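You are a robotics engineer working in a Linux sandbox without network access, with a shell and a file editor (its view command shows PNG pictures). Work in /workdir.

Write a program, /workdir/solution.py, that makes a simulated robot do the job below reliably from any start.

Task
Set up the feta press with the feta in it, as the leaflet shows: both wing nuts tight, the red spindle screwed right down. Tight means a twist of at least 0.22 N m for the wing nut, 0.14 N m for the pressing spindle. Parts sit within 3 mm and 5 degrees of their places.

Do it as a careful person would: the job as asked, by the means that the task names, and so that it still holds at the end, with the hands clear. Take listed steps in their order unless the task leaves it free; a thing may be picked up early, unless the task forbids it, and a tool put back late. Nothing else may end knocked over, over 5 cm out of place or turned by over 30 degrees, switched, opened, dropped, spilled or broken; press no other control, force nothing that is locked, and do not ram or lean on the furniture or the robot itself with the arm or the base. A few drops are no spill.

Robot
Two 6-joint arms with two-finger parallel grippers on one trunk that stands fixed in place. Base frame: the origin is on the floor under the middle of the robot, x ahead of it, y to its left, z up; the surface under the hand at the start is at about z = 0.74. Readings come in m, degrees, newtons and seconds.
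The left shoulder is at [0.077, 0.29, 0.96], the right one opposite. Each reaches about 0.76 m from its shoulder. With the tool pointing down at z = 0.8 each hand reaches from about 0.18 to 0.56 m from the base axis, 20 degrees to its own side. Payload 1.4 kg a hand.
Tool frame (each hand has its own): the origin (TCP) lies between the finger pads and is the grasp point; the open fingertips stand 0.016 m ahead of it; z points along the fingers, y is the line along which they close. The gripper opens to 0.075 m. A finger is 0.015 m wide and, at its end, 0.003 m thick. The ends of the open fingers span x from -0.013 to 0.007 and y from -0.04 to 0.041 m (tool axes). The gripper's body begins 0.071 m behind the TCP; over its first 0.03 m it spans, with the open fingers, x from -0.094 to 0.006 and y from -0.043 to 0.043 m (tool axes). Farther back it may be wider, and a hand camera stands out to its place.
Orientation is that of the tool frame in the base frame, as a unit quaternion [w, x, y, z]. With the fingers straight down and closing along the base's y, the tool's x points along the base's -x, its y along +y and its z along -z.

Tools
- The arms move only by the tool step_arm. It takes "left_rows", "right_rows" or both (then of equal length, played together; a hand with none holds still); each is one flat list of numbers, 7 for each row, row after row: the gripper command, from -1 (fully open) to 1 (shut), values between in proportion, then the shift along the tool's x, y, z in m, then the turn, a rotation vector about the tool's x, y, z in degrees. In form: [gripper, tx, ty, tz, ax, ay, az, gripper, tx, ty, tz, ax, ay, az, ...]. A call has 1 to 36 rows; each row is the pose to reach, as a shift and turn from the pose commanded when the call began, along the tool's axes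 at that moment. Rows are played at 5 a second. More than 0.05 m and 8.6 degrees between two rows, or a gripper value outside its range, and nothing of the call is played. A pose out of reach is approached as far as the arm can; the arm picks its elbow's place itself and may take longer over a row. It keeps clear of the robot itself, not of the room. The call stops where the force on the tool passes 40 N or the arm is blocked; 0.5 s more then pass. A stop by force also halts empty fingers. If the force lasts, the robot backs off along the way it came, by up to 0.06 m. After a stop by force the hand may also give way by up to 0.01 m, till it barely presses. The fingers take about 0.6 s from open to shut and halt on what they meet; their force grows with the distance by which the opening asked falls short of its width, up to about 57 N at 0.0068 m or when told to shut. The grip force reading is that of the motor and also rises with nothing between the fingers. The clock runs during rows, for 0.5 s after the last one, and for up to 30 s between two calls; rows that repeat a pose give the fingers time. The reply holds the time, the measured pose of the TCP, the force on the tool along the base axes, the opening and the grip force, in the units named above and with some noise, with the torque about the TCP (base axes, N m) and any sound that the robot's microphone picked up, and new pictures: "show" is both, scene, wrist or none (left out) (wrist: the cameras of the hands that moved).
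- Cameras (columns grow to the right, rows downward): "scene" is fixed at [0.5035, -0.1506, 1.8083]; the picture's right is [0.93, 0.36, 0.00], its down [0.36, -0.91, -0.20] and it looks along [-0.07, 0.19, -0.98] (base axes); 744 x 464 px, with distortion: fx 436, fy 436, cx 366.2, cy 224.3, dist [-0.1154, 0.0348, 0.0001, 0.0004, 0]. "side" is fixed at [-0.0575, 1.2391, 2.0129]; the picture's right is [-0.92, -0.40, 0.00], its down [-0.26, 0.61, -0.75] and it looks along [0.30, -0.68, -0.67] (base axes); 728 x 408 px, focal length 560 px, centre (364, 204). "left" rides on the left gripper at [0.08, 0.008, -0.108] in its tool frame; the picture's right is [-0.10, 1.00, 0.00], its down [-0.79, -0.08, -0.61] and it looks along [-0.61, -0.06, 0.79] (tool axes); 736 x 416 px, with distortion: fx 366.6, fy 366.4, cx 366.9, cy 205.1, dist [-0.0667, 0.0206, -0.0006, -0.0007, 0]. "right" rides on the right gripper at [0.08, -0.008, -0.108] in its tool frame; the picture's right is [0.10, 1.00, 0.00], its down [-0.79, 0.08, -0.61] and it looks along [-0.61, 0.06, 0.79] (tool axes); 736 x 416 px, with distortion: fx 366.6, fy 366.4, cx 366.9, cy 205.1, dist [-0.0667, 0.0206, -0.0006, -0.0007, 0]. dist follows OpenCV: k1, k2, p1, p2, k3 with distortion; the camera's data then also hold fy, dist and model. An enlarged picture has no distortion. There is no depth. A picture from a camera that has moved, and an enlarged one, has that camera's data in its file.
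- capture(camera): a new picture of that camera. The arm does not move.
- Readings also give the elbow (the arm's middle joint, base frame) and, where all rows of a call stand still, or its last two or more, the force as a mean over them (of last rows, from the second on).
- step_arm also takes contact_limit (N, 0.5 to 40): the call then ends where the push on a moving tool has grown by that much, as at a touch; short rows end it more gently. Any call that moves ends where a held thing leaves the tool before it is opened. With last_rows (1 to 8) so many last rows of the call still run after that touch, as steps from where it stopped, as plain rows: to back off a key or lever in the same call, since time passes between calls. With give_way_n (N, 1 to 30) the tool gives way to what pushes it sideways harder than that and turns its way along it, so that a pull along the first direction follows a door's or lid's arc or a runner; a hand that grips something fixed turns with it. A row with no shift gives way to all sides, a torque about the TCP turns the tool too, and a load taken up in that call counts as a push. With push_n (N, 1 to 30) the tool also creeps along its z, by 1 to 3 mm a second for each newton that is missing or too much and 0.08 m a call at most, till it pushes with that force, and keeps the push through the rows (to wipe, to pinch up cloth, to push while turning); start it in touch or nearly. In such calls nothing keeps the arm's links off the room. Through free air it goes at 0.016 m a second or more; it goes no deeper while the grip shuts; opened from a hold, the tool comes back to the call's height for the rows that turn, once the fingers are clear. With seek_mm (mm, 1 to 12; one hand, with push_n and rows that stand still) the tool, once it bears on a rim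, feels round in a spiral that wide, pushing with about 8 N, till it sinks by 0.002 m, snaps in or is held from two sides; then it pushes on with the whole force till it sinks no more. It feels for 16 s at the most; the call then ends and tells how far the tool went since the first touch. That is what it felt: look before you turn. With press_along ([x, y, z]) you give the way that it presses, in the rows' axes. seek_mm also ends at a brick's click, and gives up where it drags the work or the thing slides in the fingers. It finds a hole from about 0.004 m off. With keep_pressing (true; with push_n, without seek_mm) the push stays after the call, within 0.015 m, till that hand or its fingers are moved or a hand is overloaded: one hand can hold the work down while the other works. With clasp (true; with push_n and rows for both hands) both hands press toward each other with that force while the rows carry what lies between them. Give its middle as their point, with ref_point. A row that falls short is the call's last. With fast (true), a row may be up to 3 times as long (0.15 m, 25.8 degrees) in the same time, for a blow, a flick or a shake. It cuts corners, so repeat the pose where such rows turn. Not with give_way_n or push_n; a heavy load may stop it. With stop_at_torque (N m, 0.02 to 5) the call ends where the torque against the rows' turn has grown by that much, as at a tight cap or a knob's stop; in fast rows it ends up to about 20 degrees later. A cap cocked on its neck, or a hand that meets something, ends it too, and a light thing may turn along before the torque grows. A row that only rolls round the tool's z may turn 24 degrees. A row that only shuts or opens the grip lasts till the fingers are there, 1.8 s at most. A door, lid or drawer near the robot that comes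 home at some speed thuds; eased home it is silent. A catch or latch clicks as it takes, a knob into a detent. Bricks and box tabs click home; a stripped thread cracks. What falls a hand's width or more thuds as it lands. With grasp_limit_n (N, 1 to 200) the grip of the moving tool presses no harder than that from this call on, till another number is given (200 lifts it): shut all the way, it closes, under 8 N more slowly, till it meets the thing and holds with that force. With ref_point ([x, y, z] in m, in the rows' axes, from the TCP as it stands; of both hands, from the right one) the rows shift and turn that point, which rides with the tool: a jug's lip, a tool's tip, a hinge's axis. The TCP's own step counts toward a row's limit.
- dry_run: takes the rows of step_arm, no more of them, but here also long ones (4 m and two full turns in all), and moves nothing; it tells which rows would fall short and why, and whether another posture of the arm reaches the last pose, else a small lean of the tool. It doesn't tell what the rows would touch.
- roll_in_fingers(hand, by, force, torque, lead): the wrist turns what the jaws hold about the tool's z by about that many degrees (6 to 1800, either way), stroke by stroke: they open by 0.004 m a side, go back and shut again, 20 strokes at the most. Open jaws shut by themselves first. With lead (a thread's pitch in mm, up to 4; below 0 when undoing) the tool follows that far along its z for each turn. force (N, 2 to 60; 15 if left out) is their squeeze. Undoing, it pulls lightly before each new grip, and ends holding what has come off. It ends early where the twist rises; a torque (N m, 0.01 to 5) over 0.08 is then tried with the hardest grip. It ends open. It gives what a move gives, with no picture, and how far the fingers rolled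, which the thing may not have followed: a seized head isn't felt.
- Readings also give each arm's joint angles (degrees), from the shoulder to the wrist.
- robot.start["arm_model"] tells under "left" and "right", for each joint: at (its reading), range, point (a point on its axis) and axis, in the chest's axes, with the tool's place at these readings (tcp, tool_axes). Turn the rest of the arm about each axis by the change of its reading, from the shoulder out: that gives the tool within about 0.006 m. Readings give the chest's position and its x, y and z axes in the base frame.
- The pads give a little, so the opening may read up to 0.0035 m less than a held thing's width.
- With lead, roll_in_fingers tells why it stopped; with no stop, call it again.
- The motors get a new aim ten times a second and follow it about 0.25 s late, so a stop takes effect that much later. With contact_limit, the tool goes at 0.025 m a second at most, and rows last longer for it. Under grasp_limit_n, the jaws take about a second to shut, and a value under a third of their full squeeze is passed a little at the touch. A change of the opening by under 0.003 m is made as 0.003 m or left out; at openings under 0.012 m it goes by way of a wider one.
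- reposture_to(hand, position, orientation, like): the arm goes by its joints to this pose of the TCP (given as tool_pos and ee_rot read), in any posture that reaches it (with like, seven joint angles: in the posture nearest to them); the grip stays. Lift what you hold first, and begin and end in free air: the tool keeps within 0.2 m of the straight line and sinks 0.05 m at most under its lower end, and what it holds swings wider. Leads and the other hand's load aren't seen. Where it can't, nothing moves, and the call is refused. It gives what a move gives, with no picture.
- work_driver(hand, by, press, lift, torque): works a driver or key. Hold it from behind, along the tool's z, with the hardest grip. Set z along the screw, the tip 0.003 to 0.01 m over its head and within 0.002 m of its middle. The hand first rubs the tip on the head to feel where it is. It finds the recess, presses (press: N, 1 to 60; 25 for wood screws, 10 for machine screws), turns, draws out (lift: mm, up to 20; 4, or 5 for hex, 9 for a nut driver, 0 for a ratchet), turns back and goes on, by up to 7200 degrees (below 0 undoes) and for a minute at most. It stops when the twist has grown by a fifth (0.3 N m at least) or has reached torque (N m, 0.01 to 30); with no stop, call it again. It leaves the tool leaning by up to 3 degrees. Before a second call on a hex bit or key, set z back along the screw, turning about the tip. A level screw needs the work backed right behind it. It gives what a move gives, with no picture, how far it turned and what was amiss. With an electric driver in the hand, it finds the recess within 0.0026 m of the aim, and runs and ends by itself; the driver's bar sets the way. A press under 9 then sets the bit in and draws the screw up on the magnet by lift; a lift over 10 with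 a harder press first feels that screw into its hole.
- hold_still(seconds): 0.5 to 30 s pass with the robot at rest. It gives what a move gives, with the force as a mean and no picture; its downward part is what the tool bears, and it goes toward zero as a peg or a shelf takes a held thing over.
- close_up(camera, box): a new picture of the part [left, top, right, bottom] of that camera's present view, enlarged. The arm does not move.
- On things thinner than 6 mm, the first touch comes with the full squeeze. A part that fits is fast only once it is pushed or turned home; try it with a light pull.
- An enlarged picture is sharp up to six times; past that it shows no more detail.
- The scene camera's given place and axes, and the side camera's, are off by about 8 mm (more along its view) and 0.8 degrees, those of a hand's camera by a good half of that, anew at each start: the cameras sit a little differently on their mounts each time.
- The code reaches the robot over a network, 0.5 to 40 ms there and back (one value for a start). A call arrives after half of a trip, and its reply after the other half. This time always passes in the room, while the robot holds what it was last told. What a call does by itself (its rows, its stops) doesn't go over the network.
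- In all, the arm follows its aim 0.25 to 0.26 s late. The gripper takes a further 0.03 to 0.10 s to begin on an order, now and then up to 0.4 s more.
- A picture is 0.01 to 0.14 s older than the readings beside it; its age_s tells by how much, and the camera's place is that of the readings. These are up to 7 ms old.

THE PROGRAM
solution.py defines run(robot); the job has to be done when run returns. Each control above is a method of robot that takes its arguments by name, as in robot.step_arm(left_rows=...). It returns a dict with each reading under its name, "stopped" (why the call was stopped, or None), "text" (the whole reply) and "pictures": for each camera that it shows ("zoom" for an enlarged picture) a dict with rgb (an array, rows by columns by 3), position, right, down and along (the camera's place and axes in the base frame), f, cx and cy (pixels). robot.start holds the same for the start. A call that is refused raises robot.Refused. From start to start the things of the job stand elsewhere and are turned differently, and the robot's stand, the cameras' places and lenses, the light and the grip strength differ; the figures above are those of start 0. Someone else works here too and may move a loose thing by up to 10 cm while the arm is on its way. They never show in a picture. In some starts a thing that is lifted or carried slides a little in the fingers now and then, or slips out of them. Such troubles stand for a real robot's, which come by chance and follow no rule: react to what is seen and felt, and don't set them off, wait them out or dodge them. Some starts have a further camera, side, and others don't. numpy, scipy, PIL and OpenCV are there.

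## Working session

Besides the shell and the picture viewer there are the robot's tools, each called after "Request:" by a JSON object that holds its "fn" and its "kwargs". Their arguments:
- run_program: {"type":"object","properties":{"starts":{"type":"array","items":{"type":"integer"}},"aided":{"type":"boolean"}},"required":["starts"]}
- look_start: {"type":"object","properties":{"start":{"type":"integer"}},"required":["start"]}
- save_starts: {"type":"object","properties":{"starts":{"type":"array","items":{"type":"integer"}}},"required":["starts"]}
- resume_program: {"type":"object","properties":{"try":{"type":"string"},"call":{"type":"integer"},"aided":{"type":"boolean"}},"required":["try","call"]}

Start 0 reads:
time_s: 0.0
left_tool_pos: [0.3057, 0.1347, 0.9664]
left_ee_rot: [0.001, 0.002, 1.0, -0.004]
left_wrist_force: [0.6, 0.4, 0.3]
left_torque: [0.0, 0.01, 0.0]
left_gripper_width: 0.075
left_gripper_force: 0.0
left_joint angles: [29.6, 13.2, 0.0, 92.8, 73.7, 89.7, 29.3]
left_elbow: [0.13, 0.26, 1.217]
right_tool_pos: [0.3153, -0.1087, 0.9669]
right_ee_rot: [-0.001, -0.002, 1.0, -0.001]
right_wrist_force: [-0.5, 0.5, -1.4]
right_torque: [-0.03, 0.0, 0.02]
right_gripper_width: 0.075
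right_gripper_force: 0.1
right_joint angles: [32.6, 18.5, 0.0, 85.9, 75.7, 90.0, 32.3]
right_elbow: [0.1469, -0.2439, 1.2098]
chest position: [-0.0001, -0.0003, 0.9599]
chest axes: [[1.0, -0.0002, 0.0], [0.0002, 1.0, 0.0], [0.0, 0.0, 1.0]]
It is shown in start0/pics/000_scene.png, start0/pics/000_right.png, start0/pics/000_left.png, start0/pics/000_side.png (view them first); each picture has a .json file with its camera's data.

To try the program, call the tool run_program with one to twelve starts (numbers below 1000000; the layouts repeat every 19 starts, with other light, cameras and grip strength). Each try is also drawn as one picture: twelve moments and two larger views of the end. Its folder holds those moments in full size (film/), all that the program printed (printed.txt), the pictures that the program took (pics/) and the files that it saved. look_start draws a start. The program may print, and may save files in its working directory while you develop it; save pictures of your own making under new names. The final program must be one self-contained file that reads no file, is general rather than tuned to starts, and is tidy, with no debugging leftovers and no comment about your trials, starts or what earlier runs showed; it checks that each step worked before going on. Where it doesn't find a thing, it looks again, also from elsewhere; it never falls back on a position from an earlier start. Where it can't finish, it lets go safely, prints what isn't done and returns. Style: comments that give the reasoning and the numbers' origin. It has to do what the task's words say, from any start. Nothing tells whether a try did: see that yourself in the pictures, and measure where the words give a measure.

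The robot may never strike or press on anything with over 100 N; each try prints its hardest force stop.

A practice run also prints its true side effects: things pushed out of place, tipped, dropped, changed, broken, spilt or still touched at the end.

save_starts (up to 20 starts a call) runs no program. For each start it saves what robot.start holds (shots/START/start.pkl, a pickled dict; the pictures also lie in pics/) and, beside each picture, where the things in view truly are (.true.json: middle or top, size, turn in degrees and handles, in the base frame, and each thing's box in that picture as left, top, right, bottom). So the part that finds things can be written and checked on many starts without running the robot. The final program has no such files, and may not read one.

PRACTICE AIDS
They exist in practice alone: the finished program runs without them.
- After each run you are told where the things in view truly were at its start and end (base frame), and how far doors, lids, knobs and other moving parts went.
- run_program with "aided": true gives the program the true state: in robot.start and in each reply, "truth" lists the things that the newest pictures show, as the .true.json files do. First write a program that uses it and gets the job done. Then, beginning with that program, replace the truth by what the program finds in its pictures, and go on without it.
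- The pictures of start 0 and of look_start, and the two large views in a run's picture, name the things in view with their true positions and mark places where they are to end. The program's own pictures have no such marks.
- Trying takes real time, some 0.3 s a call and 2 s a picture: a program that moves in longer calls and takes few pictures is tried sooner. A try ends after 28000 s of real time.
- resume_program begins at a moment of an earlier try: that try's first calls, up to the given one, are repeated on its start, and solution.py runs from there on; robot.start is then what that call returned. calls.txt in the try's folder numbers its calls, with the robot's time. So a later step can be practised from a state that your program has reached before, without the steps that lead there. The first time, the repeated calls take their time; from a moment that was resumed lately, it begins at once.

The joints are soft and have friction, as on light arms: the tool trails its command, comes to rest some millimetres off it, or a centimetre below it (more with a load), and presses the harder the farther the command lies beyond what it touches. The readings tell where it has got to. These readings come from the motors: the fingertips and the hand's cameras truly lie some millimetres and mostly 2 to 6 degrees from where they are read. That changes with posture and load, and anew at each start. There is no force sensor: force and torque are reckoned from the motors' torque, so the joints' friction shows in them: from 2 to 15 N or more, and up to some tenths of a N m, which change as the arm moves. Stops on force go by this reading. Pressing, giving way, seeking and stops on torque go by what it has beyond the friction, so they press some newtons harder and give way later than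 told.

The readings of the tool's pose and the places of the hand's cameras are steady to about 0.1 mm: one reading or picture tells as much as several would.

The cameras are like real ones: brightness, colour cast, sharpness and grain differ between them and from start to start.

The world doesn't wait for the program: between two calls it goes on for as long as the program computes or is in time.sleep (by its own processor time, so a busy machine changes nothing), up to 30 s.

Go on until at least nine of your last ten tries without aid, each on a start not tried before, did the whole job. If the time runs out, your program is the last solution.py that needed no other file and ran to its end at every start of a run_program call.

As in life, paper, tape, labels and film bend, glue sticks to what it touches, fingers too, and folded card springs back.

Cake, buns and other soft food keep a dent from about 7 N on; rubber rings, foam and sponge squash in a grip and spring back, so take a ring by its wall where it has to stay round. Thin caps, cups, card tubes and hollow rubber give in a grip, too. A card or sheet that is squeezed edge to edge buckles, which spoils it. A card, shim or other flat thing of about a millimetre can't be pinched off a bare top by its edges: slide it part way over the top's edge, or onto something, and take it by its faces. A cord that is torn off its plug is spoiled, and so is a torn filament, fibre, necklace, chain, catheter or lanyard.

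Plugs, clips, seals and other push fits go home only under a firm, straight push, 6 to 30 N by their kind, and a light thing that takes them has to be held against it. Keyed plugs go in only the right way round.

```bash
cd /workdir; ls -laR . | head -60; nproc; free -g; python3 -c "import cv2, scipy, numpy; print(cv2.__version__, scipy.__version__, numpy.__version__)"
```

```text
.:
total 16
drwxr-xr-x  4 agent agent 4096 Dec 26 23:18 .
drwxr-xr-x 22 root  root  4096 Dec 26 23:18 ..
drwxr-xr-x  2 agent agent 4096 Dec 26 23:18 pics
drwxr-xr-x  3 agent agent 4096 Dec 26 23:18 start0

./pics:
total 8
drwxr-xr-x 2 agent agent 4096 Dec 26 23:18 .
drwxr-xr-x 4 agent agent 4096 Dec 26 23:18 ..

./start0:
total 12
drwxr-xr-x 3 agent agent 4096 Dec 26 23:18 .
drwxr-xr-x 4 agent agent 4096 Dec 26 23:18 ..
drwxr-xr-x 2 agent agent 4096 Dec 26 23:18 pics

./start0/pics:
total 1812
drwxr-xr-x 2 agent agent   4096 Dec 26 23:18 .
drwxr-xr-x 3 agent agent   4096 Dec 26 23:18 ..
-rw-r--r-- 1 agent agent    276 Jan  1  1970 000_left.json
-rw-r--r-- 1 agent agent 434759 Jan  1  1970 000_left.png
-rw-r--r-- 1 agent agent    278 Jan  1  1970 000_right.json
-rw-r--r-- 1 agent agent 401602 Jan  1  1970 000_right.png
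-rw-r--r-- 1 agent agent    274 Jan  1  1970 000_scene.json
-rw-r--r-- 1 agent agent 508820 Jan  1  1970 000_scene.png
-rw-r--r-- 1 agent agent    200 Jan  1  1970 000_side.json
-rw-r--r-- 1 agent agent 473636 Jan  1  1970 000_side.png
2
               total        used        free      shared  buff/cache   available
Mem:               3           0           3           0           0           3
Swap:              0           0           0
4.12.0 1.16.1 2.3.5
```

View /workdir/start0/pics/000_scene.png

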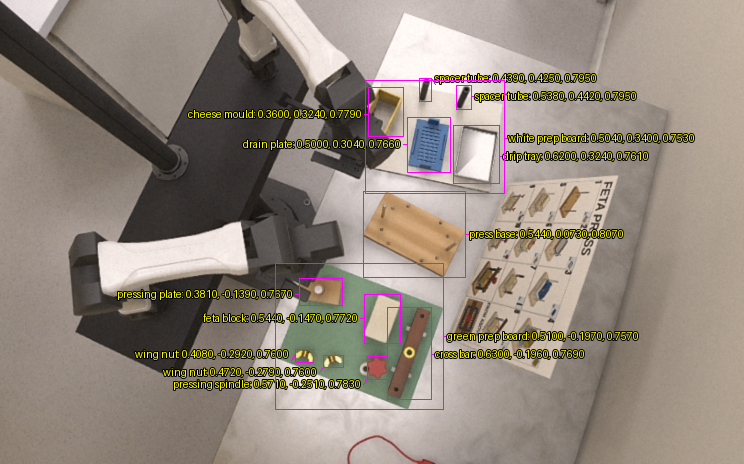

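View /workdir/start0/pics/000_right.png

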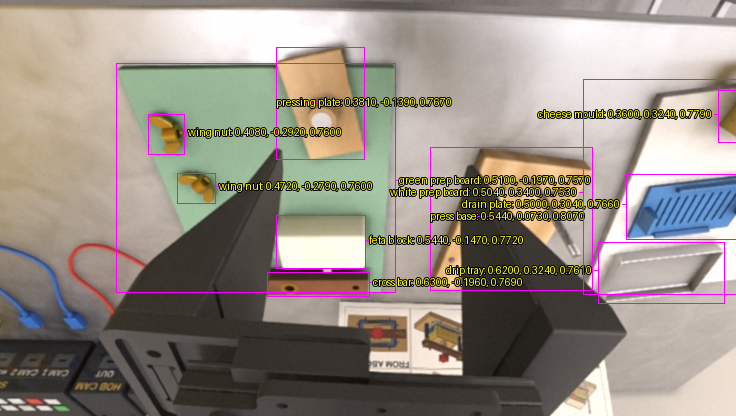

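View /workdir/start0/pics/000_left.png

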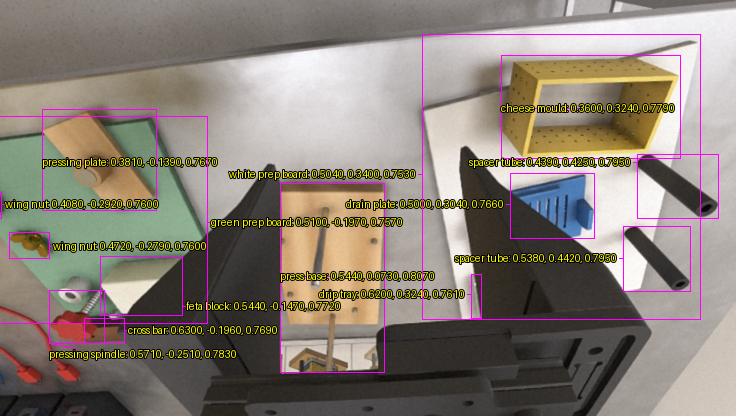

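View /workdir/start0/pics/000_side.png

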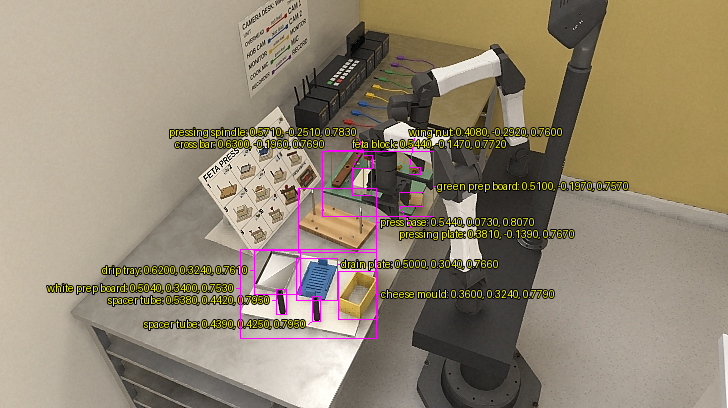

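```bash
cd /workdir; cat start0/pics/*.json; cat > solution.py <<'EOF'
import pickle
import numpy as np
from PIL import Image
def run(robot):
    s = robot.start
    print({k:(v if k not in ('pictures',) else list(v)) for k,v in s.items()})
    for k,v in s['pictures'].items():
        print(k, {a:b for a,b in v.items() if a!='rgb'})
    print([a for a in dir(robot) if not a.startswith('_')])
    r = robot.close_up(camera='scene', box=[440,165,630,390])
    print(r['text'])
    print({a:b for a,b in r['pictures']['zoom'].items() if a!='rgb'}, r['pictures']['zoom']['rgb'].shape)
    for box in ([480,170,620,260],[470,220,610,310],[450,290,590,380],[350,70,520,200],[350,180,480,280],[270,260,450,410]):
        r = robot.close_up(camera='scene', box=box)
    r = robot.close_up(camera='side', box=[190,100,330,250])
    r = robot.close_up(camera='side', box=[230,180,400,340])
EOF
```

```text
{"position": [0.226, 0.1431, 1.0732], "right": [0.103, 0.9946, -0.007], "down": [0.7854, -0.077, 0.6142], "along": [0.6104, -0.0688, -0.7891], "f": 366.6, "cx": 366.9, "cy": 205.1, "fy": 366.4, "dist": [-0.0667, 0.0206, -0.0006, -0.0007, 0], "model": "radial", "age_s": 0.118}{"position": [0.236, -0.1177, 1.0743], "right": [-0.1029, 0.9947, -0.0021], "down": [0.7873, 0.0827, 0.611], "along": [0.6079, 0.0613, -0.7916], "f": 366.6, "cx": 366.9, "cy": 205.1, "fy": 366.4, "dist": [-0.0667, 0.0206, -0.0006, -0.0007, 0], "model": "radial", "age_s": 0.125}{"position": [0.5035, -0.1506, 1.8083], "right": [0.932, 0.3625, 0.0], "down": [0.3553, -0.9134, -0.1986], "along": [-0.072, 0.1851, -0.9801], "f": 436.0, "cx": 366.2, "cy": 224.3, "fy": 436.0, "dist": [-0.1154, 0.0348, 0.0001, 0.0004, 0], "model": "radial", "age_s": 0.131}{"position": [-0.0575, 1.2391, 2.0129], "right": [-0.9179, -0.3969, 0.0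], "down": [-0.2646, 0.6119, -0.7454], "along": [0.2959, -0.6842, -0.6666], "f": 560.5, "cx": 364.0, "cy": 204.0, "age_s": 0.109}
```

Request:
{"fn": "run_program", "kwargs": {"starts": [0], "aided": true}}

```text
start 0: the program ran to its end; ended at 0 s after 9 calls; force stops 0; side effects: none; picture: runs/001_start0/film.png
truly, at the start (base frame, m): press base middle [0.544, 0.073, 0.807], turned 174.0 degrees; drip tray middle [0.62, 0.324, 0.761], turned -80.0 degrees; drain plate middle [0.5, 0.304, 0.766], turned -80.0 degrees; cheese mould middle [0.36, 0.324, 0.779], turned 87.0 degrees; feta block middle [0.544, -0.147, 0.772], turned -89.0 degrees; pressing plate middle [0.381, -0.139, 0.767], turned 13.0 degrees; cross bar middle [0.63, -0.196, 0.769], turned -89.0 degrees; spacer tube middle [0.439, 0.425, 0.795], turned -80.0 degrees; spacer tube middle [0.538, 0.442, 0.795], turned -80.0 degrees; wing nut middle [0.472, -0.279, 0.76], turned 38.0 degrees; wing nut middle [0.408, -0.292, 0.76], turned 7.0 degrees; pressing spindle middle [0.571, -0.251, 0.783], turned -123.0 degrees; green prep board middle [0.51, -0.197, 0.757], turned -89.0 degrees; white prep board middle [0.504, 0.34, 0.753], turned -80.0 degrees
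truly, at the end (base frame, m): press base middle [0.544, 0.073, 0.807], turned 174.0 degrees; drip tray middle [0.62, 0.324, 0.761], turned -80.0 degrees; drain plate middle [0.5, 0.304, 0.766], turned -80.0 degrees; cheese mould middle [0.36, 0.324, 0.779], turned 87.0 degrees; feta block middle [0.544, -0.147, 0.772], turned -89.0 degrees; pressing plate middle [0.381, -0.139, 0.767], turned 13.0 degrees; cross bar middle [0.63, -0.196, 0.769], turned -89.0 degrees; spacer tube middle [0.439, 0.425, 0.795], turned -80.0 degrees; spacer tube middle [0.538, 0.442, 0.795], turned -80.0 degrees; wing nut middle [0.472, -0.279, 0.76], turned 38.0 degrees; wing nut middle [0.408, -0.292, 0.76], turned 7.0 degrees; pressing spindle middle [0.571, -0.251, 0.783], turned -123.0 degrees; green prep board middle [0.51, -0.197, 0.757], turned -89.0 degrees; white prep board middle [0.504, 0.34, 0.753], turned -80.0 degrees
, 0.0069, 1.0]], 'slides': [False, False, False, False, False, False, False], 'tcp': [0.3058, 0.1348, 0.0065], 'tool_axes': [[-1.0, 0.0049, -0.0016], [0.0049, 1.0, -0.0069], [0.0015, -0.0069, -1.0]]}, 'right': {'at': [32.63, 18.54, 0.0, 85.94, 75.68, 90.05, 32.28], 'range': [[-148.0, 173.0], [-88.0, 118.0], [0.0, 0.0], [2.0, 175.0], [-88.0, 88.0], [2.0, 178.0], [-118.0, 118.0]], 'point': [[0.06, -0.3, -0.0409], [0.0768, -0.2892, 0.0], [0.0768, -0.2892, 0.0], [0.1475, -0.2439, 0.2503], [0.3599, -0.1079, 0.2471], [0.393, -0.0867, 0.173], [0.3597, -0.1081, 0.1378]], 'axis': [[0.0, 0.0, 1.0], [-0.5393, 0.8421, 0.0], [0.0, 0.0, 0.0], [-0.5393, 0.8421, 0.0], [-0.5393, 0.8421, 0.0], [-0.8421, -0.5393, 0.0028], [-0.0019, -0.0022, -1.0]], 'slides': [False, False, False, False, False, False, False], 'tcp': [0.3155, -0.1087, 0.0069], 'tool_axes': [[-1.0, -0.0062, 0.0019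], [-0.0062, 1.0, -0.0022], [-0.0019, -0.0022, -1.0]]}}}
scene {'position': array([ 0.5035, -0.1506,  1.8083]), 'right': array([0.932 , 0.3625, 0.    ]), 'down': array([ 0.3553, -0.9134, -0.1986]), 'along': array([-0.072 ,  0.1851, -0.9801]), 'f': 436.0, 'cx': 366.2, 'cy': 224.3, 'fy': 436.0, 'dist': array([-1.154e-01,  3.480e-02,  1.000e-04,  4.000e-04,  0.000e+00]), 'model': 'radial', 'age_s': 0.131}
right {'position': array([ 0.236 , -0.1177,  1.0743]), 'right': array([-0.1029,  0.9947, -0.0021]), 'down': array([0.7873, 0.0827, 0.611 ]), 'along': array([ 0.6079,  0.0613, -0.7916]), 'f': 366.6, 'cx': 366.9, 'cy': 205.1, 'fy': 366.4, 'dist': array([-0.0667,  0.0206, -0.0006, -0.0007,  0.    ]), 'model': 'radial', 'age_s': 0.125}
left {'position': array([0.226 , 0.1431, 1.0732]), 'right': array([ 0.103 ,  0.9946, -0.007 ]), 'down': array([ 0.7854, -0.077 ,  0.6142]), 'along': array([ 0.6104, -0.0688, -0.7891]), 'f': 366.6, 'cx': 366.9, 'cy': 205.1, 'fy': 366.4, 'dist': array([-0.0667,  0.0206, -0.0006, -0.0007,  0.    ]), 'model': 'radial', 'age_s': 0.118}
side {'position': array([-0.0575,  1.2391,  2.0129]), 'right': array([-0.9179, -0.3969,  0.    ]), 'down': array([-0.2646,  0.6119, -0.7454]), 'along': array([ 0.2959, -0.6842, -0.6666]), 'f': 560.5, 'cx': 364.0, 'cy': 204.0, 'age_s': 0.109}
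['Refused', 'start']
1.95 times; it has an f, cx and cy of its own
{'position': array([ 0.5035, -0.1506,  1.8083]), 'right': array([0.932 , 0.3625, 0.    ]), 'down': array([ 0.3553, -0.9134, -0.1986]), 'along': array([-0.072 ,  0.1851, -0.9801]), 'f': 849.4, 'cx': 28.2, 'cy': 120.6, 'age_s': 0.124} (462, 744, 3)
```

Request:
{"fn": "save_starts", "kwargs": {"starts": [0,1,2,3,4,5,6,7,8,9,10,11,12,13,14,15,16,17,18]}}

```text
shots/0: start.pkl, pics/000_scene.true.json, pics/000_right.true.json, pics/000_left.true.json, pics/000_side.true.json
shots/1: start.pkl, pics/000_scene.true.json, pics/000_right.true.json, pics/000_left.true.json, pics/000_side.true.json
shots/2: start.pkl, pics/000_scene.true.json, pics/000_right.true.json, pics/000_left.true.json, pics/000_side.true.json
shots/3: start.pkl, pics/000_scene.true.json, pics/000_right.true.json, pics/000_left.true.json, pics/000_side.true.json
shots/4: start.pkl, pics/000_scene.true.json, pics/000_right.true.json, pics/000_left.true.json, pics/000_side.true.json
shots/5: start.pkl, pics/000_scene.true.json, pics/000_right.true.json, pics/000_left.true.json, pics/000_side.true.json
shots/6: start.pkl, pics/000_scene.true.json, pics/000_right.true.json, pics/000_left.true.json, pics/000_side.true.json
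shots/7: start.pkl, pics/000_scene.true.json, pics/000_right.true.json, pics/000_left.true.json, pics/000_side.true.json
shots/8: start.pkl, pics/000_scene.true.json, pics/000_right.true.json, pics/000_left.true.json, pics/000_side.true.json
shots/9: start.pkl, pics/000_scene.true.json, pics/000_right.true.json, pics/000_left.true.json, pics/000_side.true.json
shots/10: start.pkl, pics/000_scene.true.json, pics/000_right.true.json, pics/000_left.true.json, pics/000_side.true.json
shots/11: start.pkl, pics/000_scene.true.json, pics/000_right.true.json, pics/000_left.true.json, pics/000_side.true.json
shots/12: start.pkl, pics/000_scene.true.json, pics/000_right.true.json, pics/000_left.true.json, pics/000_side.true.json
shots/13: start.pkl, pics/000_scene.true.json, pics/000_right.true.json, pics/000_left.true.json, pics/000_side.true.json
shots/14: start.pkl, pics/000_scene.true.json, pics/000_right.true.json, pics/000_left.true.json, pics/000_side.true.json
shots/15: start.pkl, pics/000_scene.true.json, pics/000_right.true.json, pics/000_left.true.json, pics/000_side.true.json
shots/16: start.pkl, pics/000_scene.true.json, pics/000_right.true.json, pics/000_left.true.json, pics/000_side.true.json
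shots/17: start.pkl, pics/000_scene.true.json, pics/000_right.true.json, pics/000_left.true.json, pics/000_side.true.json
shots/18: start.pkl, pics/000_scene.true.json, pics/000_right.true.json, pics/000_left.true.json, pics/000_side.true.json
```

```bash
cd /workdir; ls -R runs/001_start0 shots/0; cat runs/001_start0/calls.txt; head -c 7000 runs/001_start0/printed.txt; echo; cat shots/0/pics/000_scene.true.json
```

```text
runs/001_start0:
calls.txt
film
film.png
pics
printed.txt
solution.py

runs/001_start0/film:
00_0s.png
01_0s.png
02_0s.png
03_0s.png
04_0s.png
05_0s.png
06_0s.png
07_0s.png
08_0s.png
09_0s.png
10_0s.png
11_0s.png

runs/001_start0/pics:
000_left.json
000_left.png
000_right.json
000_right.png
000_scene.json
000_scene.png
000_side.json
000_side.png
001_zoom.json
001_zoom.png
002_zoom.json
002_zoom.png
003_zoom.json
003_zoom.png
004_zoom.json
004_zoom.png
005_zoom.json
005_zoom.png
006_zoom.json
006_zoom.png
007_zoom.json
007_zoom.png
008_zoom.json
008_zoom.png
009_zoom.json
009_zoom.png

shots/0:
pics
start.pkl

shots/0/pics:
000_left.json
000_left.png
000_left.true.json
000_right.json
000_right.png
000_right.true.json
000_scene.json
000_scene.png
000_scene.true.json
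000_side.json
000_side.png
000_side.true.json
1 0.1 s close_up
2 0.1 s close_up
3 0.1 s close_up
4 0.2 s close_up
5 0.2 s close_up
6 0.2 s close_up
7 0.3 s close_up
8 0.3 s close_up
9 0.3 s close_up
{'stopped': None, 'text': 'time_s: 0.0\nleft_tool_pos: [0.3057, 0.1347, 0.9664]\nleft_ee_rot: [0.001, 0.002, 1.0, -0.004]\nleft_wrist_force: [0.6, 0.4, 0.3]\nleft_torque: [0.0, 0.01, 0.0]\nleft_gripper_width: 0.075\nleft_gripper_force: 0.0\nleft_joint angles: [29.6, 13.2, 0.0, 92.8, 73.7, 89.7, 29.3]\nleft_elbow: [0.13, 0.26, 1.217]\nright_tool_pos: [0.3153, -0.1087, 0.9669]\nright_ee_rot: [-0.001, -0.002, 1.0, -0.001]\nright_wrist_force: [-0.5, 0.5, -1.4]\nright_torque: [-0.03, 0.0, 0.02]\nright_gripper_width: 0.075\nright_gripper_force: 0.1\nright_joint angles: [32.6, 18.5, 0.0, 85.9, 75.7, 90.0, 32.3]\nright_elbow: [0.1469, -0.2439, 1.2098]\nchest position: [-0.0001, -0.0003, 0.9599]\nchest axes: [[1.0, -0.0002, 0.0], [0.0002, 1.0, 0.0], [0.0, 0.0, 1.0]]', 'time_s': 0.0, 'left_tool_pos': [0.3057, 0.1347, 0.9664], 'left_ee_rot': [0.001, 0.002, 1.0, -0.004], 'left_wrist_force': [0.6, 0.4, 0.3], 'left_torque': [0.0, 0.01, 0.0], 'left_gripper_width': 0.075, 'left_gripper_force': 0.0, 'left_joint angles': [29.6, 13.2, 0.0, 92.8, 73.7, 89.7, 29.3], 'left_elbow': [0.13, 0.26, 1.217], 'right_tool_pos': [0.3153, -0.1087, 0.9669], 'right_ee_rot': [-0.001, -0.002, 1.0, -0.001], 'right_wrist_force': [-0.5, 0.5, -1.4], 'right_torque': [-0.03, 0.0, 0.02], 'right_gripper_width': 0.075, 'right_gripper_force': 0.1, 'right_joint angles': [32.6, 18.5, 0.0, 85.9, 75.7, 90.0, 32.3], 'right_elbow': [0.1469, -0.2439, 1.2098], 'chest position': [-0.0001, -0.0003, 0.9599], 'chest axes': [[1.0, -0.0002, 0.0], [0.0002, 1.0, 0.0], [0.0, 0.0, 1.0]], 'truth': [{'name': 'press base', 'centre': [0.544, 0.073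, 0.807], 'size': [0.22, 0.125, 0.134], 'yaw': 174.0, 'tilt': 0, 'foot_top_z': [0.74, 0.874]}, {'name': 'drip tray', 'centre': [0.62, 0.324, 0.761], 'size': [0.14, 0.095, 0.018], 'yaw': -80.0, 'tilt': 0, 'foot_top_z': [0.752, 0.77]}, {'name': 'drain plate', 'centre': [0.5, 0.304, 0.766], 'size': [0.131, 0.086, 0.028], 'yaw': -80.0, 'tilt': 0, 'foot_top_z': [0.752, 0.78]}, {'name': 'cheese mould', 'centre': [0.36, 0.324, 0.779], 'size': [0.111, 0.066, 0.055], 'yaw': 87.0, 'tilt': 0, 'foot_top_z': [0.752, 0.807]}, {'name': 'feta block', 'centre': [0.544, -0.147, 0.772], 'size': [0.1, 0.055, 0.04], 'yaw': -89.0, 'tilt': 0, 'foot_top_z': [0.752, 0.792]}, {'name': 'pressing plate', 'centre': [0.381, -0.139, 0.767], 'size': [0.102, 0.057, 0.03], 'yaw': 13.0, 'tilt': 0, 'foot_top_z': [0.752, 0.782]}, {'name': 'cross bar', 'centre': [0.63, -0.196, 0.769], 'size': [0.21, 0.032, 0.014], 'yaw': -89.0, 'tilt': 0, 'foot_top_z': [0.762, 0.776]}, {'name': 'spacer tube', 'centre': [0.439, 0.425, 0.795], 'size': [0.018, 0.018, 0.086], 'yaw': -80.0, 'tilt': 0, 'foot_top_z': [0.752, 0.838]}, {'name': 'spacer tube', 'centre': [0.538, 0.442, 0.795], 'size': [0.018, 0.018, 0.086], 'yaw': -80.0, 'tilt': 0, 'foot_top_z': [0.752, 0.838]}, {'name': 'wing nut', 'centre': [0.472, -0.279, 0.76], 'size': [0.042, 0.017, 0.023], 'yaw': 38.0, 'tilt': 90, 'foot_top_z': [0.752, 0.769]}, {'name': 'wing nut', 'centre': [0.408, -0.292, 0.76], 'size': [0.042, 0.017, 0.023], 'yaw': 7.0, 'tilt': 90, 'foot_top_z': [0.752, 0.769]}, {'name': 'pressing spindle', 'centre': [0.571, -0.251, 0.783], 'size': [0.048, 0.043, 0.063], 'yaw': -123.0, 'tilt': 0, 'foot_top_z': [0.752, 0.815]}, {'name': 'green prep board', 'centre': [0.51, -0.197, 0.757], 'size': [0.25, 0.33, 0.034], 'yaw': -89.0, 'tilt': 0, 'foot_top_z': [0.74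, 0.774]}, {'name': 'white prep board', 'centre': [0.504, 0.34, 0.753], 'size': [0.25, 0.33, 0.026], 'yaw': -80.0, 'tilt': 0, 'foot_top_z': [0.74, 0.766]}], 'pictures': ['scene', 'right', 'left', 'side'], 'arm_model': {'left': {'at': [29.56, 13.25, 0.0, 92.82, 73.66, 89.7, 29.28], 'range': [[-148.0, 173.0], [-88.0, 118.0], [0.0, 0.0], [2.0, 175.0], [-88.0, 88.0], [2.0, 178.0], [-118.0, 118.0]], 'point': [[0.06, 0.3, -0.0409], [0.0774, 0.2901, 0.0], [0.0774, 0.2901, 0.0], [0.13, 0.2603, 0.257], [0.3492, 0.1359, 0.2468], [0.3839, 0.1163, 0.173], [0.3496, 0.1355, 0.1375]], 'axis': [[0.0, 0.0, -1.0], [0.4934, 0.8698, 0.0], [0.0, 0.0, 0.0], [0.4934, 0.8698, 0.0], [0.4934, 0.8698, 0.0], [0.8698, -0.4933, 0.0048], [-0.0015, 0.0069, 1.0]], 'slides': [False, False, False, False, False, False, False], 'tcp': [0.3058, 0.1348, 0.0065], 'tool_axes': [[-1.0, 0.0049, -0.0016], [0.0049, 1.0, -0.0069], [0.0015, -0.0069, -1.0]]}, 'right': {'at': [32.63, 18.54, 0.0, 85.94, 75.68, 90.05, 32.28], 'range': [[-148.0, 173.0], [-88.0, 118.0], [0.0, 0.0], [2.0, 175.0], [-88.0, 88.0], [2.0, 178.0], [-118.0, 118.0]], 'point': [[0.06, -0.3, -0.0409], [0.0768, -0.2892, 0.0], [0.0768, -0.2892, 0.0], [0.1475, -0.2439, 0.2503], [0.3599, -0.1079, 0.2471], [0.393, -0.0867, 0.173], [0.3597, -0.1081, 0.1378]], 'axis': [[0.0, 0.0, 1.0], [-0.5393, 0.8421, 0.0], [0.0, 0.0, 0.0], [-0.5393, 0.8421, 0.0], [-0.5393, 0.8421, 0.0], [-0.8421, -0.5393, 0.0028], [-0.0019, -0.0022, -1.0]], 'slides': [False, False, False, False, False, False, False], 'tcp': [0.3155, -0.1087, 0.0069], 'tool_axes': [[-1.0, -0.0062, 0.0019], [-0.0062, 1.0, -0.0022], [-0.0019, -0.0022, -1.0]]}}}
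scene {'position': array([ 0.5035, -0.1506,  1.8083]), 'right': array([0.932 , 0.3625, 0.    ]), 'down': array([ 0.3553, -0.9134, -0.1986]), 'along': array([-0.072 ,  0.1851, -0.9801]), 'f': 436.0, 'cx': 366.2, 'cy': 224.3, 'fy': 436.0, 'dist': array([-1.154e-01,  3.480e-02,  1.000e-04,  4.000e-04,  0.000e+00]), 'model': 'radial', 'age_s': 0.131}
right {'position': array([ 0.236 , -0.1177,  1.0743]), 'right': array([-0.1029,  0.9947, -0.0021]), 'down': array([0.7873, 0.0827, 0.611 ]), 'along': array([ 0.6079,  0.0613, -0.7916]), 'f': 366.6, 'cx': 366.9, 'cy': 205.1, 'fy': 366.4, 'dist': array([-0.0667,  0.0206, -0.0006, -0.0007,  0.    ]), 'model': 'radial', 'age_s': 0.125}
left {'position': array([0.226 , 0.1431, 1.0732]), 'right': array([ 0.103 ,  0.9946, -0.007 ]), 'down': array([ 0.7854, -0.077 ,  0.6142]), 'along': array([ 0.6104, -0.0688, -0.7891]), 'f': 366.6, 'cx': 366.9, 'cy': 205.1, 'fy': 366.4, 'dist': array([-0.0667,  0.0206, -0.0006, -0.0007,  0.    ]), 'model': 'radial', 'age_s': 0.118}
side {'position': array([-0.0575,  1.2391,  2.0129]), 'right': array([-0.9179, -0.3969,  0.    ]), 'down': array([-0.2646,  0.6119, -0.7454]), 'along': array([ 0.2959, -0.6842, -0.6666]), 'f': 560.5, 'cx': 364.0, 'cy': 204.0, 'age_s': 0.109}
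['Refused', 'start']
1.95 times; it has an f, cx and cy of its own
{'position': array([ 0.5035, -0.1506,  1.8083]), 'right': array([0.932 , 0.3625, 0.    ]), 'down': array([ 0.3553, -0.9134, -0.1986]), 'along': array([-0.072 ,  0.1851, -0.9801]), 'f': 849.4, 'cx': 28.2, 'cy': 120.6, 'age_s': 0.124} (462, 744, 3)

{"time_s": 0.0, "things": [{"name": "press base", "centre": [0.544, 0.073, 0.807], "size": [0.22, 0.125, 0.134], "yaw": 174.0, "tilt": 0, "foot_top_z": [0.74, 0.874], "box": [363, 191, 465, 277]}, {"name": "drip tray", "centre": [0.62, 0.324, 0.761], "size": [0.14, 0.095, 0.018], "yaw": -80.0, "tilt": 0, "foot_top_z": [0.752, 0.77], "box": [453, 125, 499, 183]}, {"name": "drain plate", "centre": [0.5, 0.304, 0.766], "size": [0.131, 0.086, 0.028], "yaw": -80.0, "tilt": 0, "foot_top_z": [0.752, 0.78], "box": [407, 117, 450, 172]}, {"name": "cheese mould", "centre": [0.36, 0.324, 0.779], "size": [0.111, 0.066, 0.055], "yaw": 87.0, "tilt": 0, "foot_top_z": [0.752, 0.807], "box": [368, 87, 403, 136]}, {"name": "feta block", "centre": [0.544, -0.147, 0.772], "size": [0.1, 0.055, 0.04], "yaw": -89.0, "tilt": 0, "foot_top_z": [0.752, 0.792], "box": [364, 294, 400, 343]}, {"name": "pressing plate", "centre": [0.381, -0.139, 0.767], "size": [0.102, 0.057, 0.03], "yaw": 13.0, "tilt": 0, "foot_top_z": [0.752, 0.782], "box": [299, 278, 342, 305]}, {"name": "cross bar", "centre": [0.63, -0.196, 0.769], "size": [0.21, 0.032, 0.014], "yaw": -89.0, "tilt": 0, "foot_top_z": [0.762, 0.776], "box": [387, 307, 431, 399]}, {"name": "spacer tube", "centre": [0.439, 0.425, 0.795], "size": [0.018, 0.018, 0.086], "yaw": -80.0, "tilt": 0, "foot_top_z": [0.752, 0.838], "box": [419, 78, 431, 101]}, {"name": "spacer tube", "centre": [0.538, 0.442, 0.795], "size": [0.018, 0.018, 0.086], "yaw":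 -80.0, "tilt": 0, "foot_top_z": [0.752, 0.838], "box": [456, 85, 471, 109]}, {"name": "wing nut", "centre": [0.472, -0.279, 0.76], "size": [0.042, 0.017, 0.023], "yaw": 38.0, "tilt": 90, "foot_top_z": [0.752, 0.769], "box": [323, 355, 343, 367]}, {"name": "wing nut", "centre": [0.408, -0.292, 0.76], "size": [0.042, 0.017, 0.023], "yaw": 7.0, "tilt": 90, "foot_top_z": [0.752, 0.769], "box": [295, 349, 313, 362]}, {"name": "pressing spindle", "centre": [0.571, -0.251, 0.783], "size": [0.048, 0.043, 0.063], "yaw": -123.0, "tilt": 0, "foot_top_z": [0.752, 0.815], "box": [367, 356, 387, 379]}, {"name": "green prep board", "centre": [0.51, -0.197, 0.757], "size": [0.25, 0.33, 0.034], "yaw": -89.0, "tilt": 0, "foot_top_z": [0.74, 0.774], "box": [275, 263, 443, 409]}, {"name": "white prep board", "centre": [0.504, 0.34, 0.753], "size": [0.25, 0.33, 0.026], "yaw": -80.0, "tilt": 0, "foot_top_z": [0.74, 0.766], "box": [365, 80, 504, 193]}]}
```

View /workdir/runs/001_start0/pics/002_zoom.png

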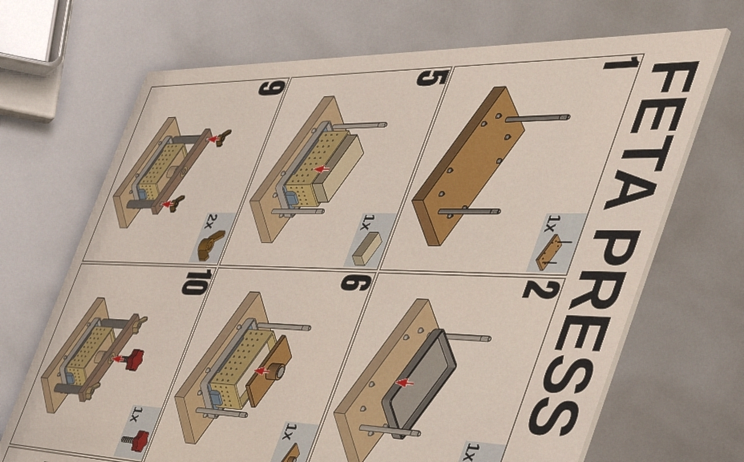

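View /workdir/runs/001_start0/pics/003_zoom.png

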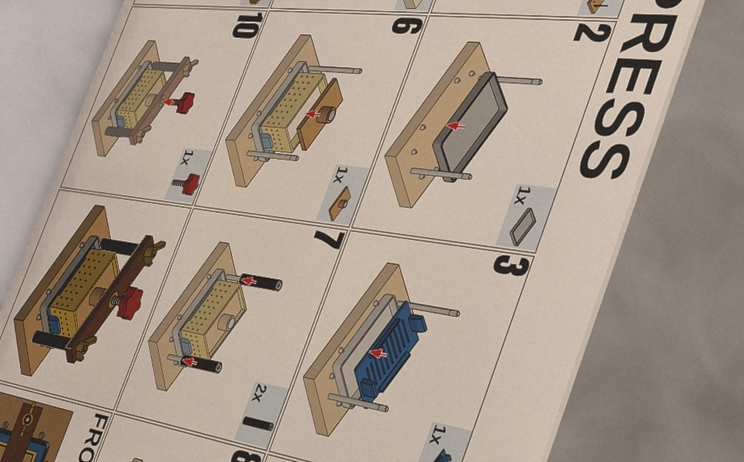

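View /workdir/runs/001_start0/pics/004_zoom.png

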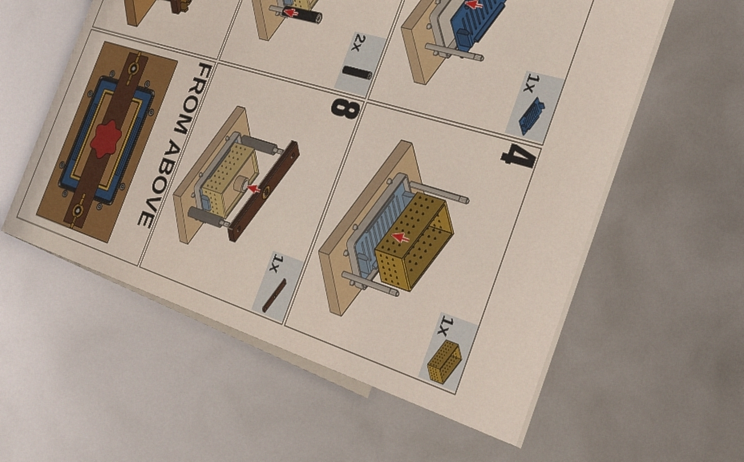

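View /workdir/runs/001_start0/pics/005_zoom.png

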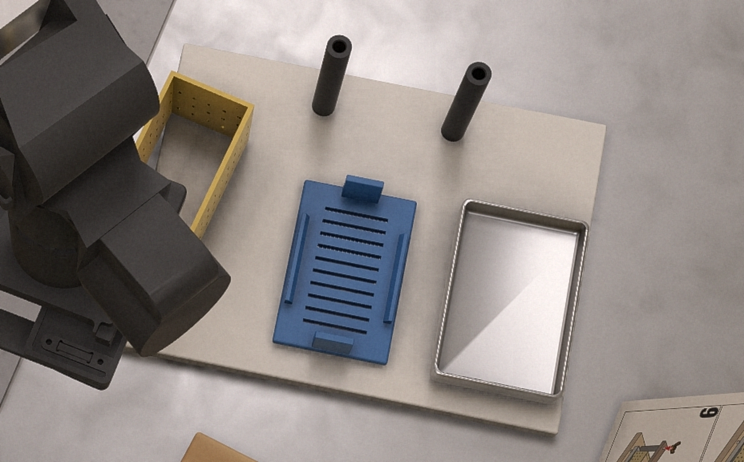

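View /workdir/runs/001_start0/pics/006_zoom.png

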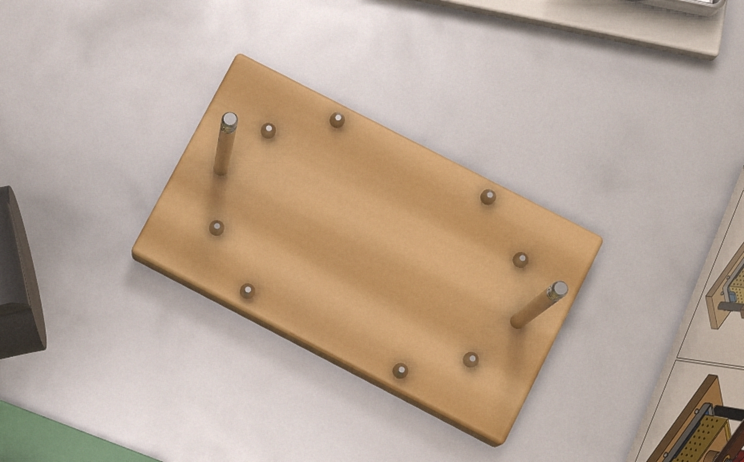

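View /workdir/runs/001_start0/pics/007_zoom.png

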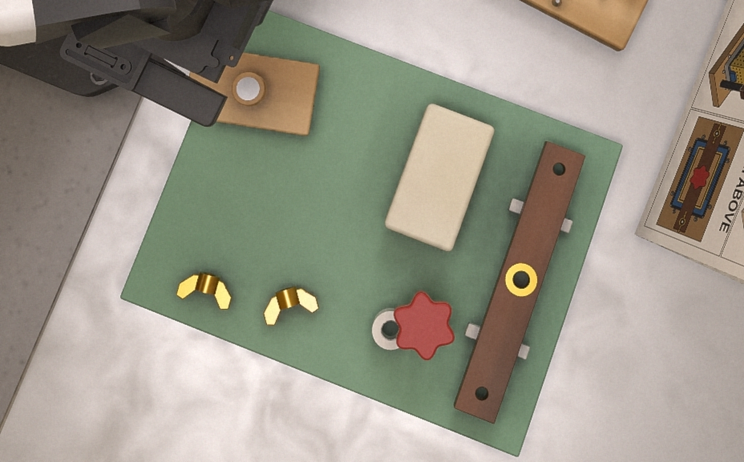

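View /workdir/runs/001_start0/pics/009_zoom.png

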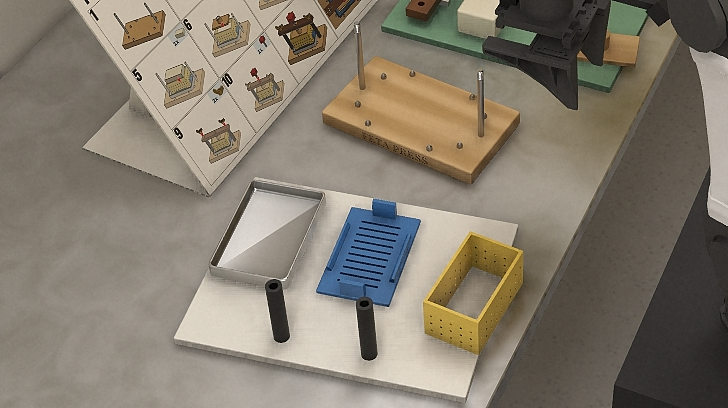

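```bash
cd /workdir; cat > /tmp/a.py <<'EOF'
import pickle, json, numpy as np, cv2, glob
ims=[]
for s in range(19):
    d=pickle.load(open(f'shots/{s}/start.pkl','rb'))
    print('=====',s, list(d['pictures']), d['left_tool_pos'], d['right_tool_pos'], d['chest position'])
    p=d['pictures']['scene']
    print(' scene',p['position'],p['along'],p['right'],p['f'],p['rgb'].shape)
    t=json.load(open(f'shots/{s}/pics/000_scene.true.json'))['things']
    for o in t: print('   ',o['name'].ljust(18),o['centre'],o['size'],o['yaw'],o['tilt'],o['foot_top_z'], {k:v for k,v in o.items() if k not in ('name','centre','size','yaw','tilt','foot_top_z','box')} or '')
    im=cv2.resize(p['rgb'],(744,464))[:,:,::-1].copy()
    cv2.putText(im,str(s),(10,30),0,1,(0,0,255),2)
    ims.append(im)
ims.append(ims[0]*0)
for k in range(0,20,4):
    cv2.imwrite(f'pics/ov{k//4}.png',np.vstack([np.hstack(ims[k:k+2]),np.hstack(ims[k+2:k+4])]))
EOF
python3 /tmp/a.py > /tmp/all.txt; head -c 14000 /tmp/all.txt
```

```text
===== 0 ['scene', 'right', 'left', 'side'] [0.3057, 0.1347, 0.9664] [0.3153, -0.1087, 0.9669] [-0.0001, -0.0003, 0.9599]
 scene [ 0.5035 -0.1506  1.8083] [-0.072   0.1851 -0.9801] [0.932  0.3625 0.    ] 436.0 (464, 744, 3)
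    press base         [0.544, 0.073, 0.807] [0.22, 0.125, 0.134] 174.0 0 [0.74, 0.874] 
    drip tray          [0.62, 0.324, 0.761] [0.14, 0.095, 0.018] -80.0 0 [0.752, 0.77] 
    drain plate        [0.5, 0.304, 0.766] [0.131, 0.086, 0.028] -80.0 0 [0.752, 0.78] 
    cheese mould       [0.36, 0.324, 0.779] [0.111, 0.066, 0.055] 87.0 0 [0.752, 0.807] 
    feta block         [0.544, -0.147, 0.772] [0.1, 0.055, 0.04] -89.0 0 [0.752, 0.792] 
    pressing plate     [0.381, -0.139, 0.767] [0.102, 0.057, 0.03] 13.0 0 [0.752, 0.782] 
    cross bar          [0.63, -0.196, 0.769] [0.21, 0.032, 0.014] -89.0 0 [0.762, 0.776] 
    spacer tube        [0.439, 0.425, 0.795] [0.018, 0.018, 0.086] -80.0 0 [0.752, 0.838] 
    spacer tube        [0.538, 0.442, 0.795] [0.018, 0.018, 0.086] -80.0 0 [0.752, 0.838] 
    wing nut           [0.472, -0.279, 0.76] [0.042, 0.017, 0.023] 38.0 90 [0.752, 0.769] 
    wing nut           [0.408, -0.292, 0.76] [0.042, 0.017, 0.023] 7.0 90 [0.752, 0.769] 
    pressing spindle   [0.571, -0.251, 0.783] [0.048, 0.043, 0.063] -123.0 0 [0.752, 0.815] 
    green prep board   [0.51, -0.197, 0.757] [0.25, 0.33, 0.034] -89.0 0 [0.74, 0.774] 
    white prep board   [0.504, 0.34, 0.753] [0.25, 0.33, 0.026] -80.0 0 [0.74, 0.766] 
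===== 1 ['scene', 'right', 'left', 'side'] [0.3123, 0.1166, 0.9923] [0.3105, -0.1227, 0.9667] [0.0001, 0.0002, 0.96]
 scene [ 0.675  -0.1004  1.802 ] [-0.2687  0.1601 -0.9498] [0.5117 0.8592 0.    ] 396.3 (464, 744, 3)
    press base         [0.513, 0.056, 0.807] [0.22, 0.125, 0.134] -3.0 0 [0.74, 0.874] 
    drip tray          [0.626, 0.288, 0.761] [0.14, 0.095, 0.018] -73.0 0 [0.752, 0.77] 
    drain plate        [0.486, 0.323, 0.766] [0.131, 0.086, 0.028] -90.0 0 [0.752, 0.78] 
    cheese mould       [0.358, 0.337, 0.779] [0.111, 0.066, 0.055] 115.0 0 [0.752, 0.807] 
    feta block         [0.57, -0.147, 0.772] [0.1, 0.055, 0.04] -92.0 0 [0.752, 0.792] 
    pressing plate     [0.445, -0.123, 0.767] [0.102, 0.057, 0.03] 102.0 0 [0.752, 0.782] 
    cross bar          [0.654, -0.2, 0.769] [0.21, 0.032, 0.014] -92.0 0 [0.762, 0.776] 
    spacer tube        [0.446, 0.453, 0.795] [0.018, 0.018, 0.086] -90.0 0 [0.752, 0.838] 
    spacer tube        [0.546, 0.453, 0.795] [0.018, 0.018, 0.086] -90.0 0 [0.752, 0.838] 
    wing nut           [0.487, -0.293, 0.76] [0.042, 0.017, 0.023] 158.0 90 [0.752, 0.769] 
    wing nut           [0.393, -0.272, 0.76] [0.042, 0.017, 0.023] -96.0 90 [0.752, 0.769] 
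    pressing spindle   [0.572, -0.267, 0.783] [0.048, 0.043, 0.063] -92.0 0 [0.752, 0.815] 
    green prep board   [0.534, -0.196, 0.757] [0.25, 0.33, 0.034] -92.0 0 [0.74, 0.774] 
    white prep board   [0.496, 0.358, 0.753] [0.25, 0.33, 0.026] -90.0 0 [0.74, 0.766] 
===== 2 ['scene', 'right', 'left', 'side'] [0.3484, 0.1849, 0.9665] [0.3004, -0.1456, 0.9663] [-0.0, -0.0, 0.9599]
 scene [ 0.5584 -0.0876  1.7381] [-0.2195  0.194  -0.9561] [0.6623 0.7493 0.    ] 417.9 (464, 744, 3)
    press base         [0.417, 0.095, 0.807] [0.22, 0.125, 0.134] 14.0 0 [0.74, 0.874] 
    drip tray          [0.536, 0.306, 0.761] [0.14, 0.095, 0.018] -89.0 0 [0.752, 0.77] 
    drain plate        [0.414, 0.303, 0.766] [0.131, 0.086, 0.028] -89.0 0 [0.752, 0.78] 
    cheese mould       [0.275, 0.266, 0.779] [0.111, 0.066, 0.055] 76.0 0 [0.752, 0.807] 
    feta block         [0.426, -0.098, 0.772] [0.1, 0.055, 0.04] -89.0 0 [0.752, 0.792] 
    pressing plate     [0.268, -0.068, 0.767] [0.102, 0.057, 0.03] 6.0 0 [0.752, 0.782] 
    cross bar          [0.511, -0.147, 0.769] [0.21, 0.032, 0.014] -89.0 0 [0.762, 0.776] 
    spacer tube        [0.371, 0.433, 0.795] [0.018, 0.018, 0.086] -89.0 0 [0.752, 0.838] 
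    spacer tube        [0.471, 0.434, 0.795] [0.018, 0.018, 0.086] -89.0 0 [0.752, 0.838] 
    wing nut           [0.352, -0.219, 0.763] [0.042, 0.017, 0.023] -89.0 0 [0.752, 0.775] 
    wing nut           [0.296, -0.24, 0.76] [0.042, 0.017, 0.023] 168.0 90 [0.752, 0.769] 
    pressing spindle   [0.407, -0.258, 0.773] [0.048, 0.043, 0.063] 141.0 90 [0.752, 0.795] 
    green prep board   [0.391, -0.148, 0.757] [0.25, 0.33, 0.034] -89.0 0 [0.74, 0.774] 
    white prep board   [0.423, 0.339, 0.753] [0.25, 0.33, 0.026] -89.0 0 [0.74, 0.766] 
    feta press leaflet [0.734, 0.063, 0.873] [0.42, 0.193, 0.265] -82.0 0 [0.74, 1.005] Traceback (most recent call last):
  File "/tmp/a.py", line 9, in <module>
    for o in t: print('   ',o['name'].ljust(18),o['centre'],o['size'],o['yaw'],o['tilt'],o['foot_top_z'], {k:v for k,v in o.items() if k not in ('name','centre','size','yaw','tilt','foot_top_z','box')} or '')
                                                            ~^^^^^^^^
KeyError: 'size'
```

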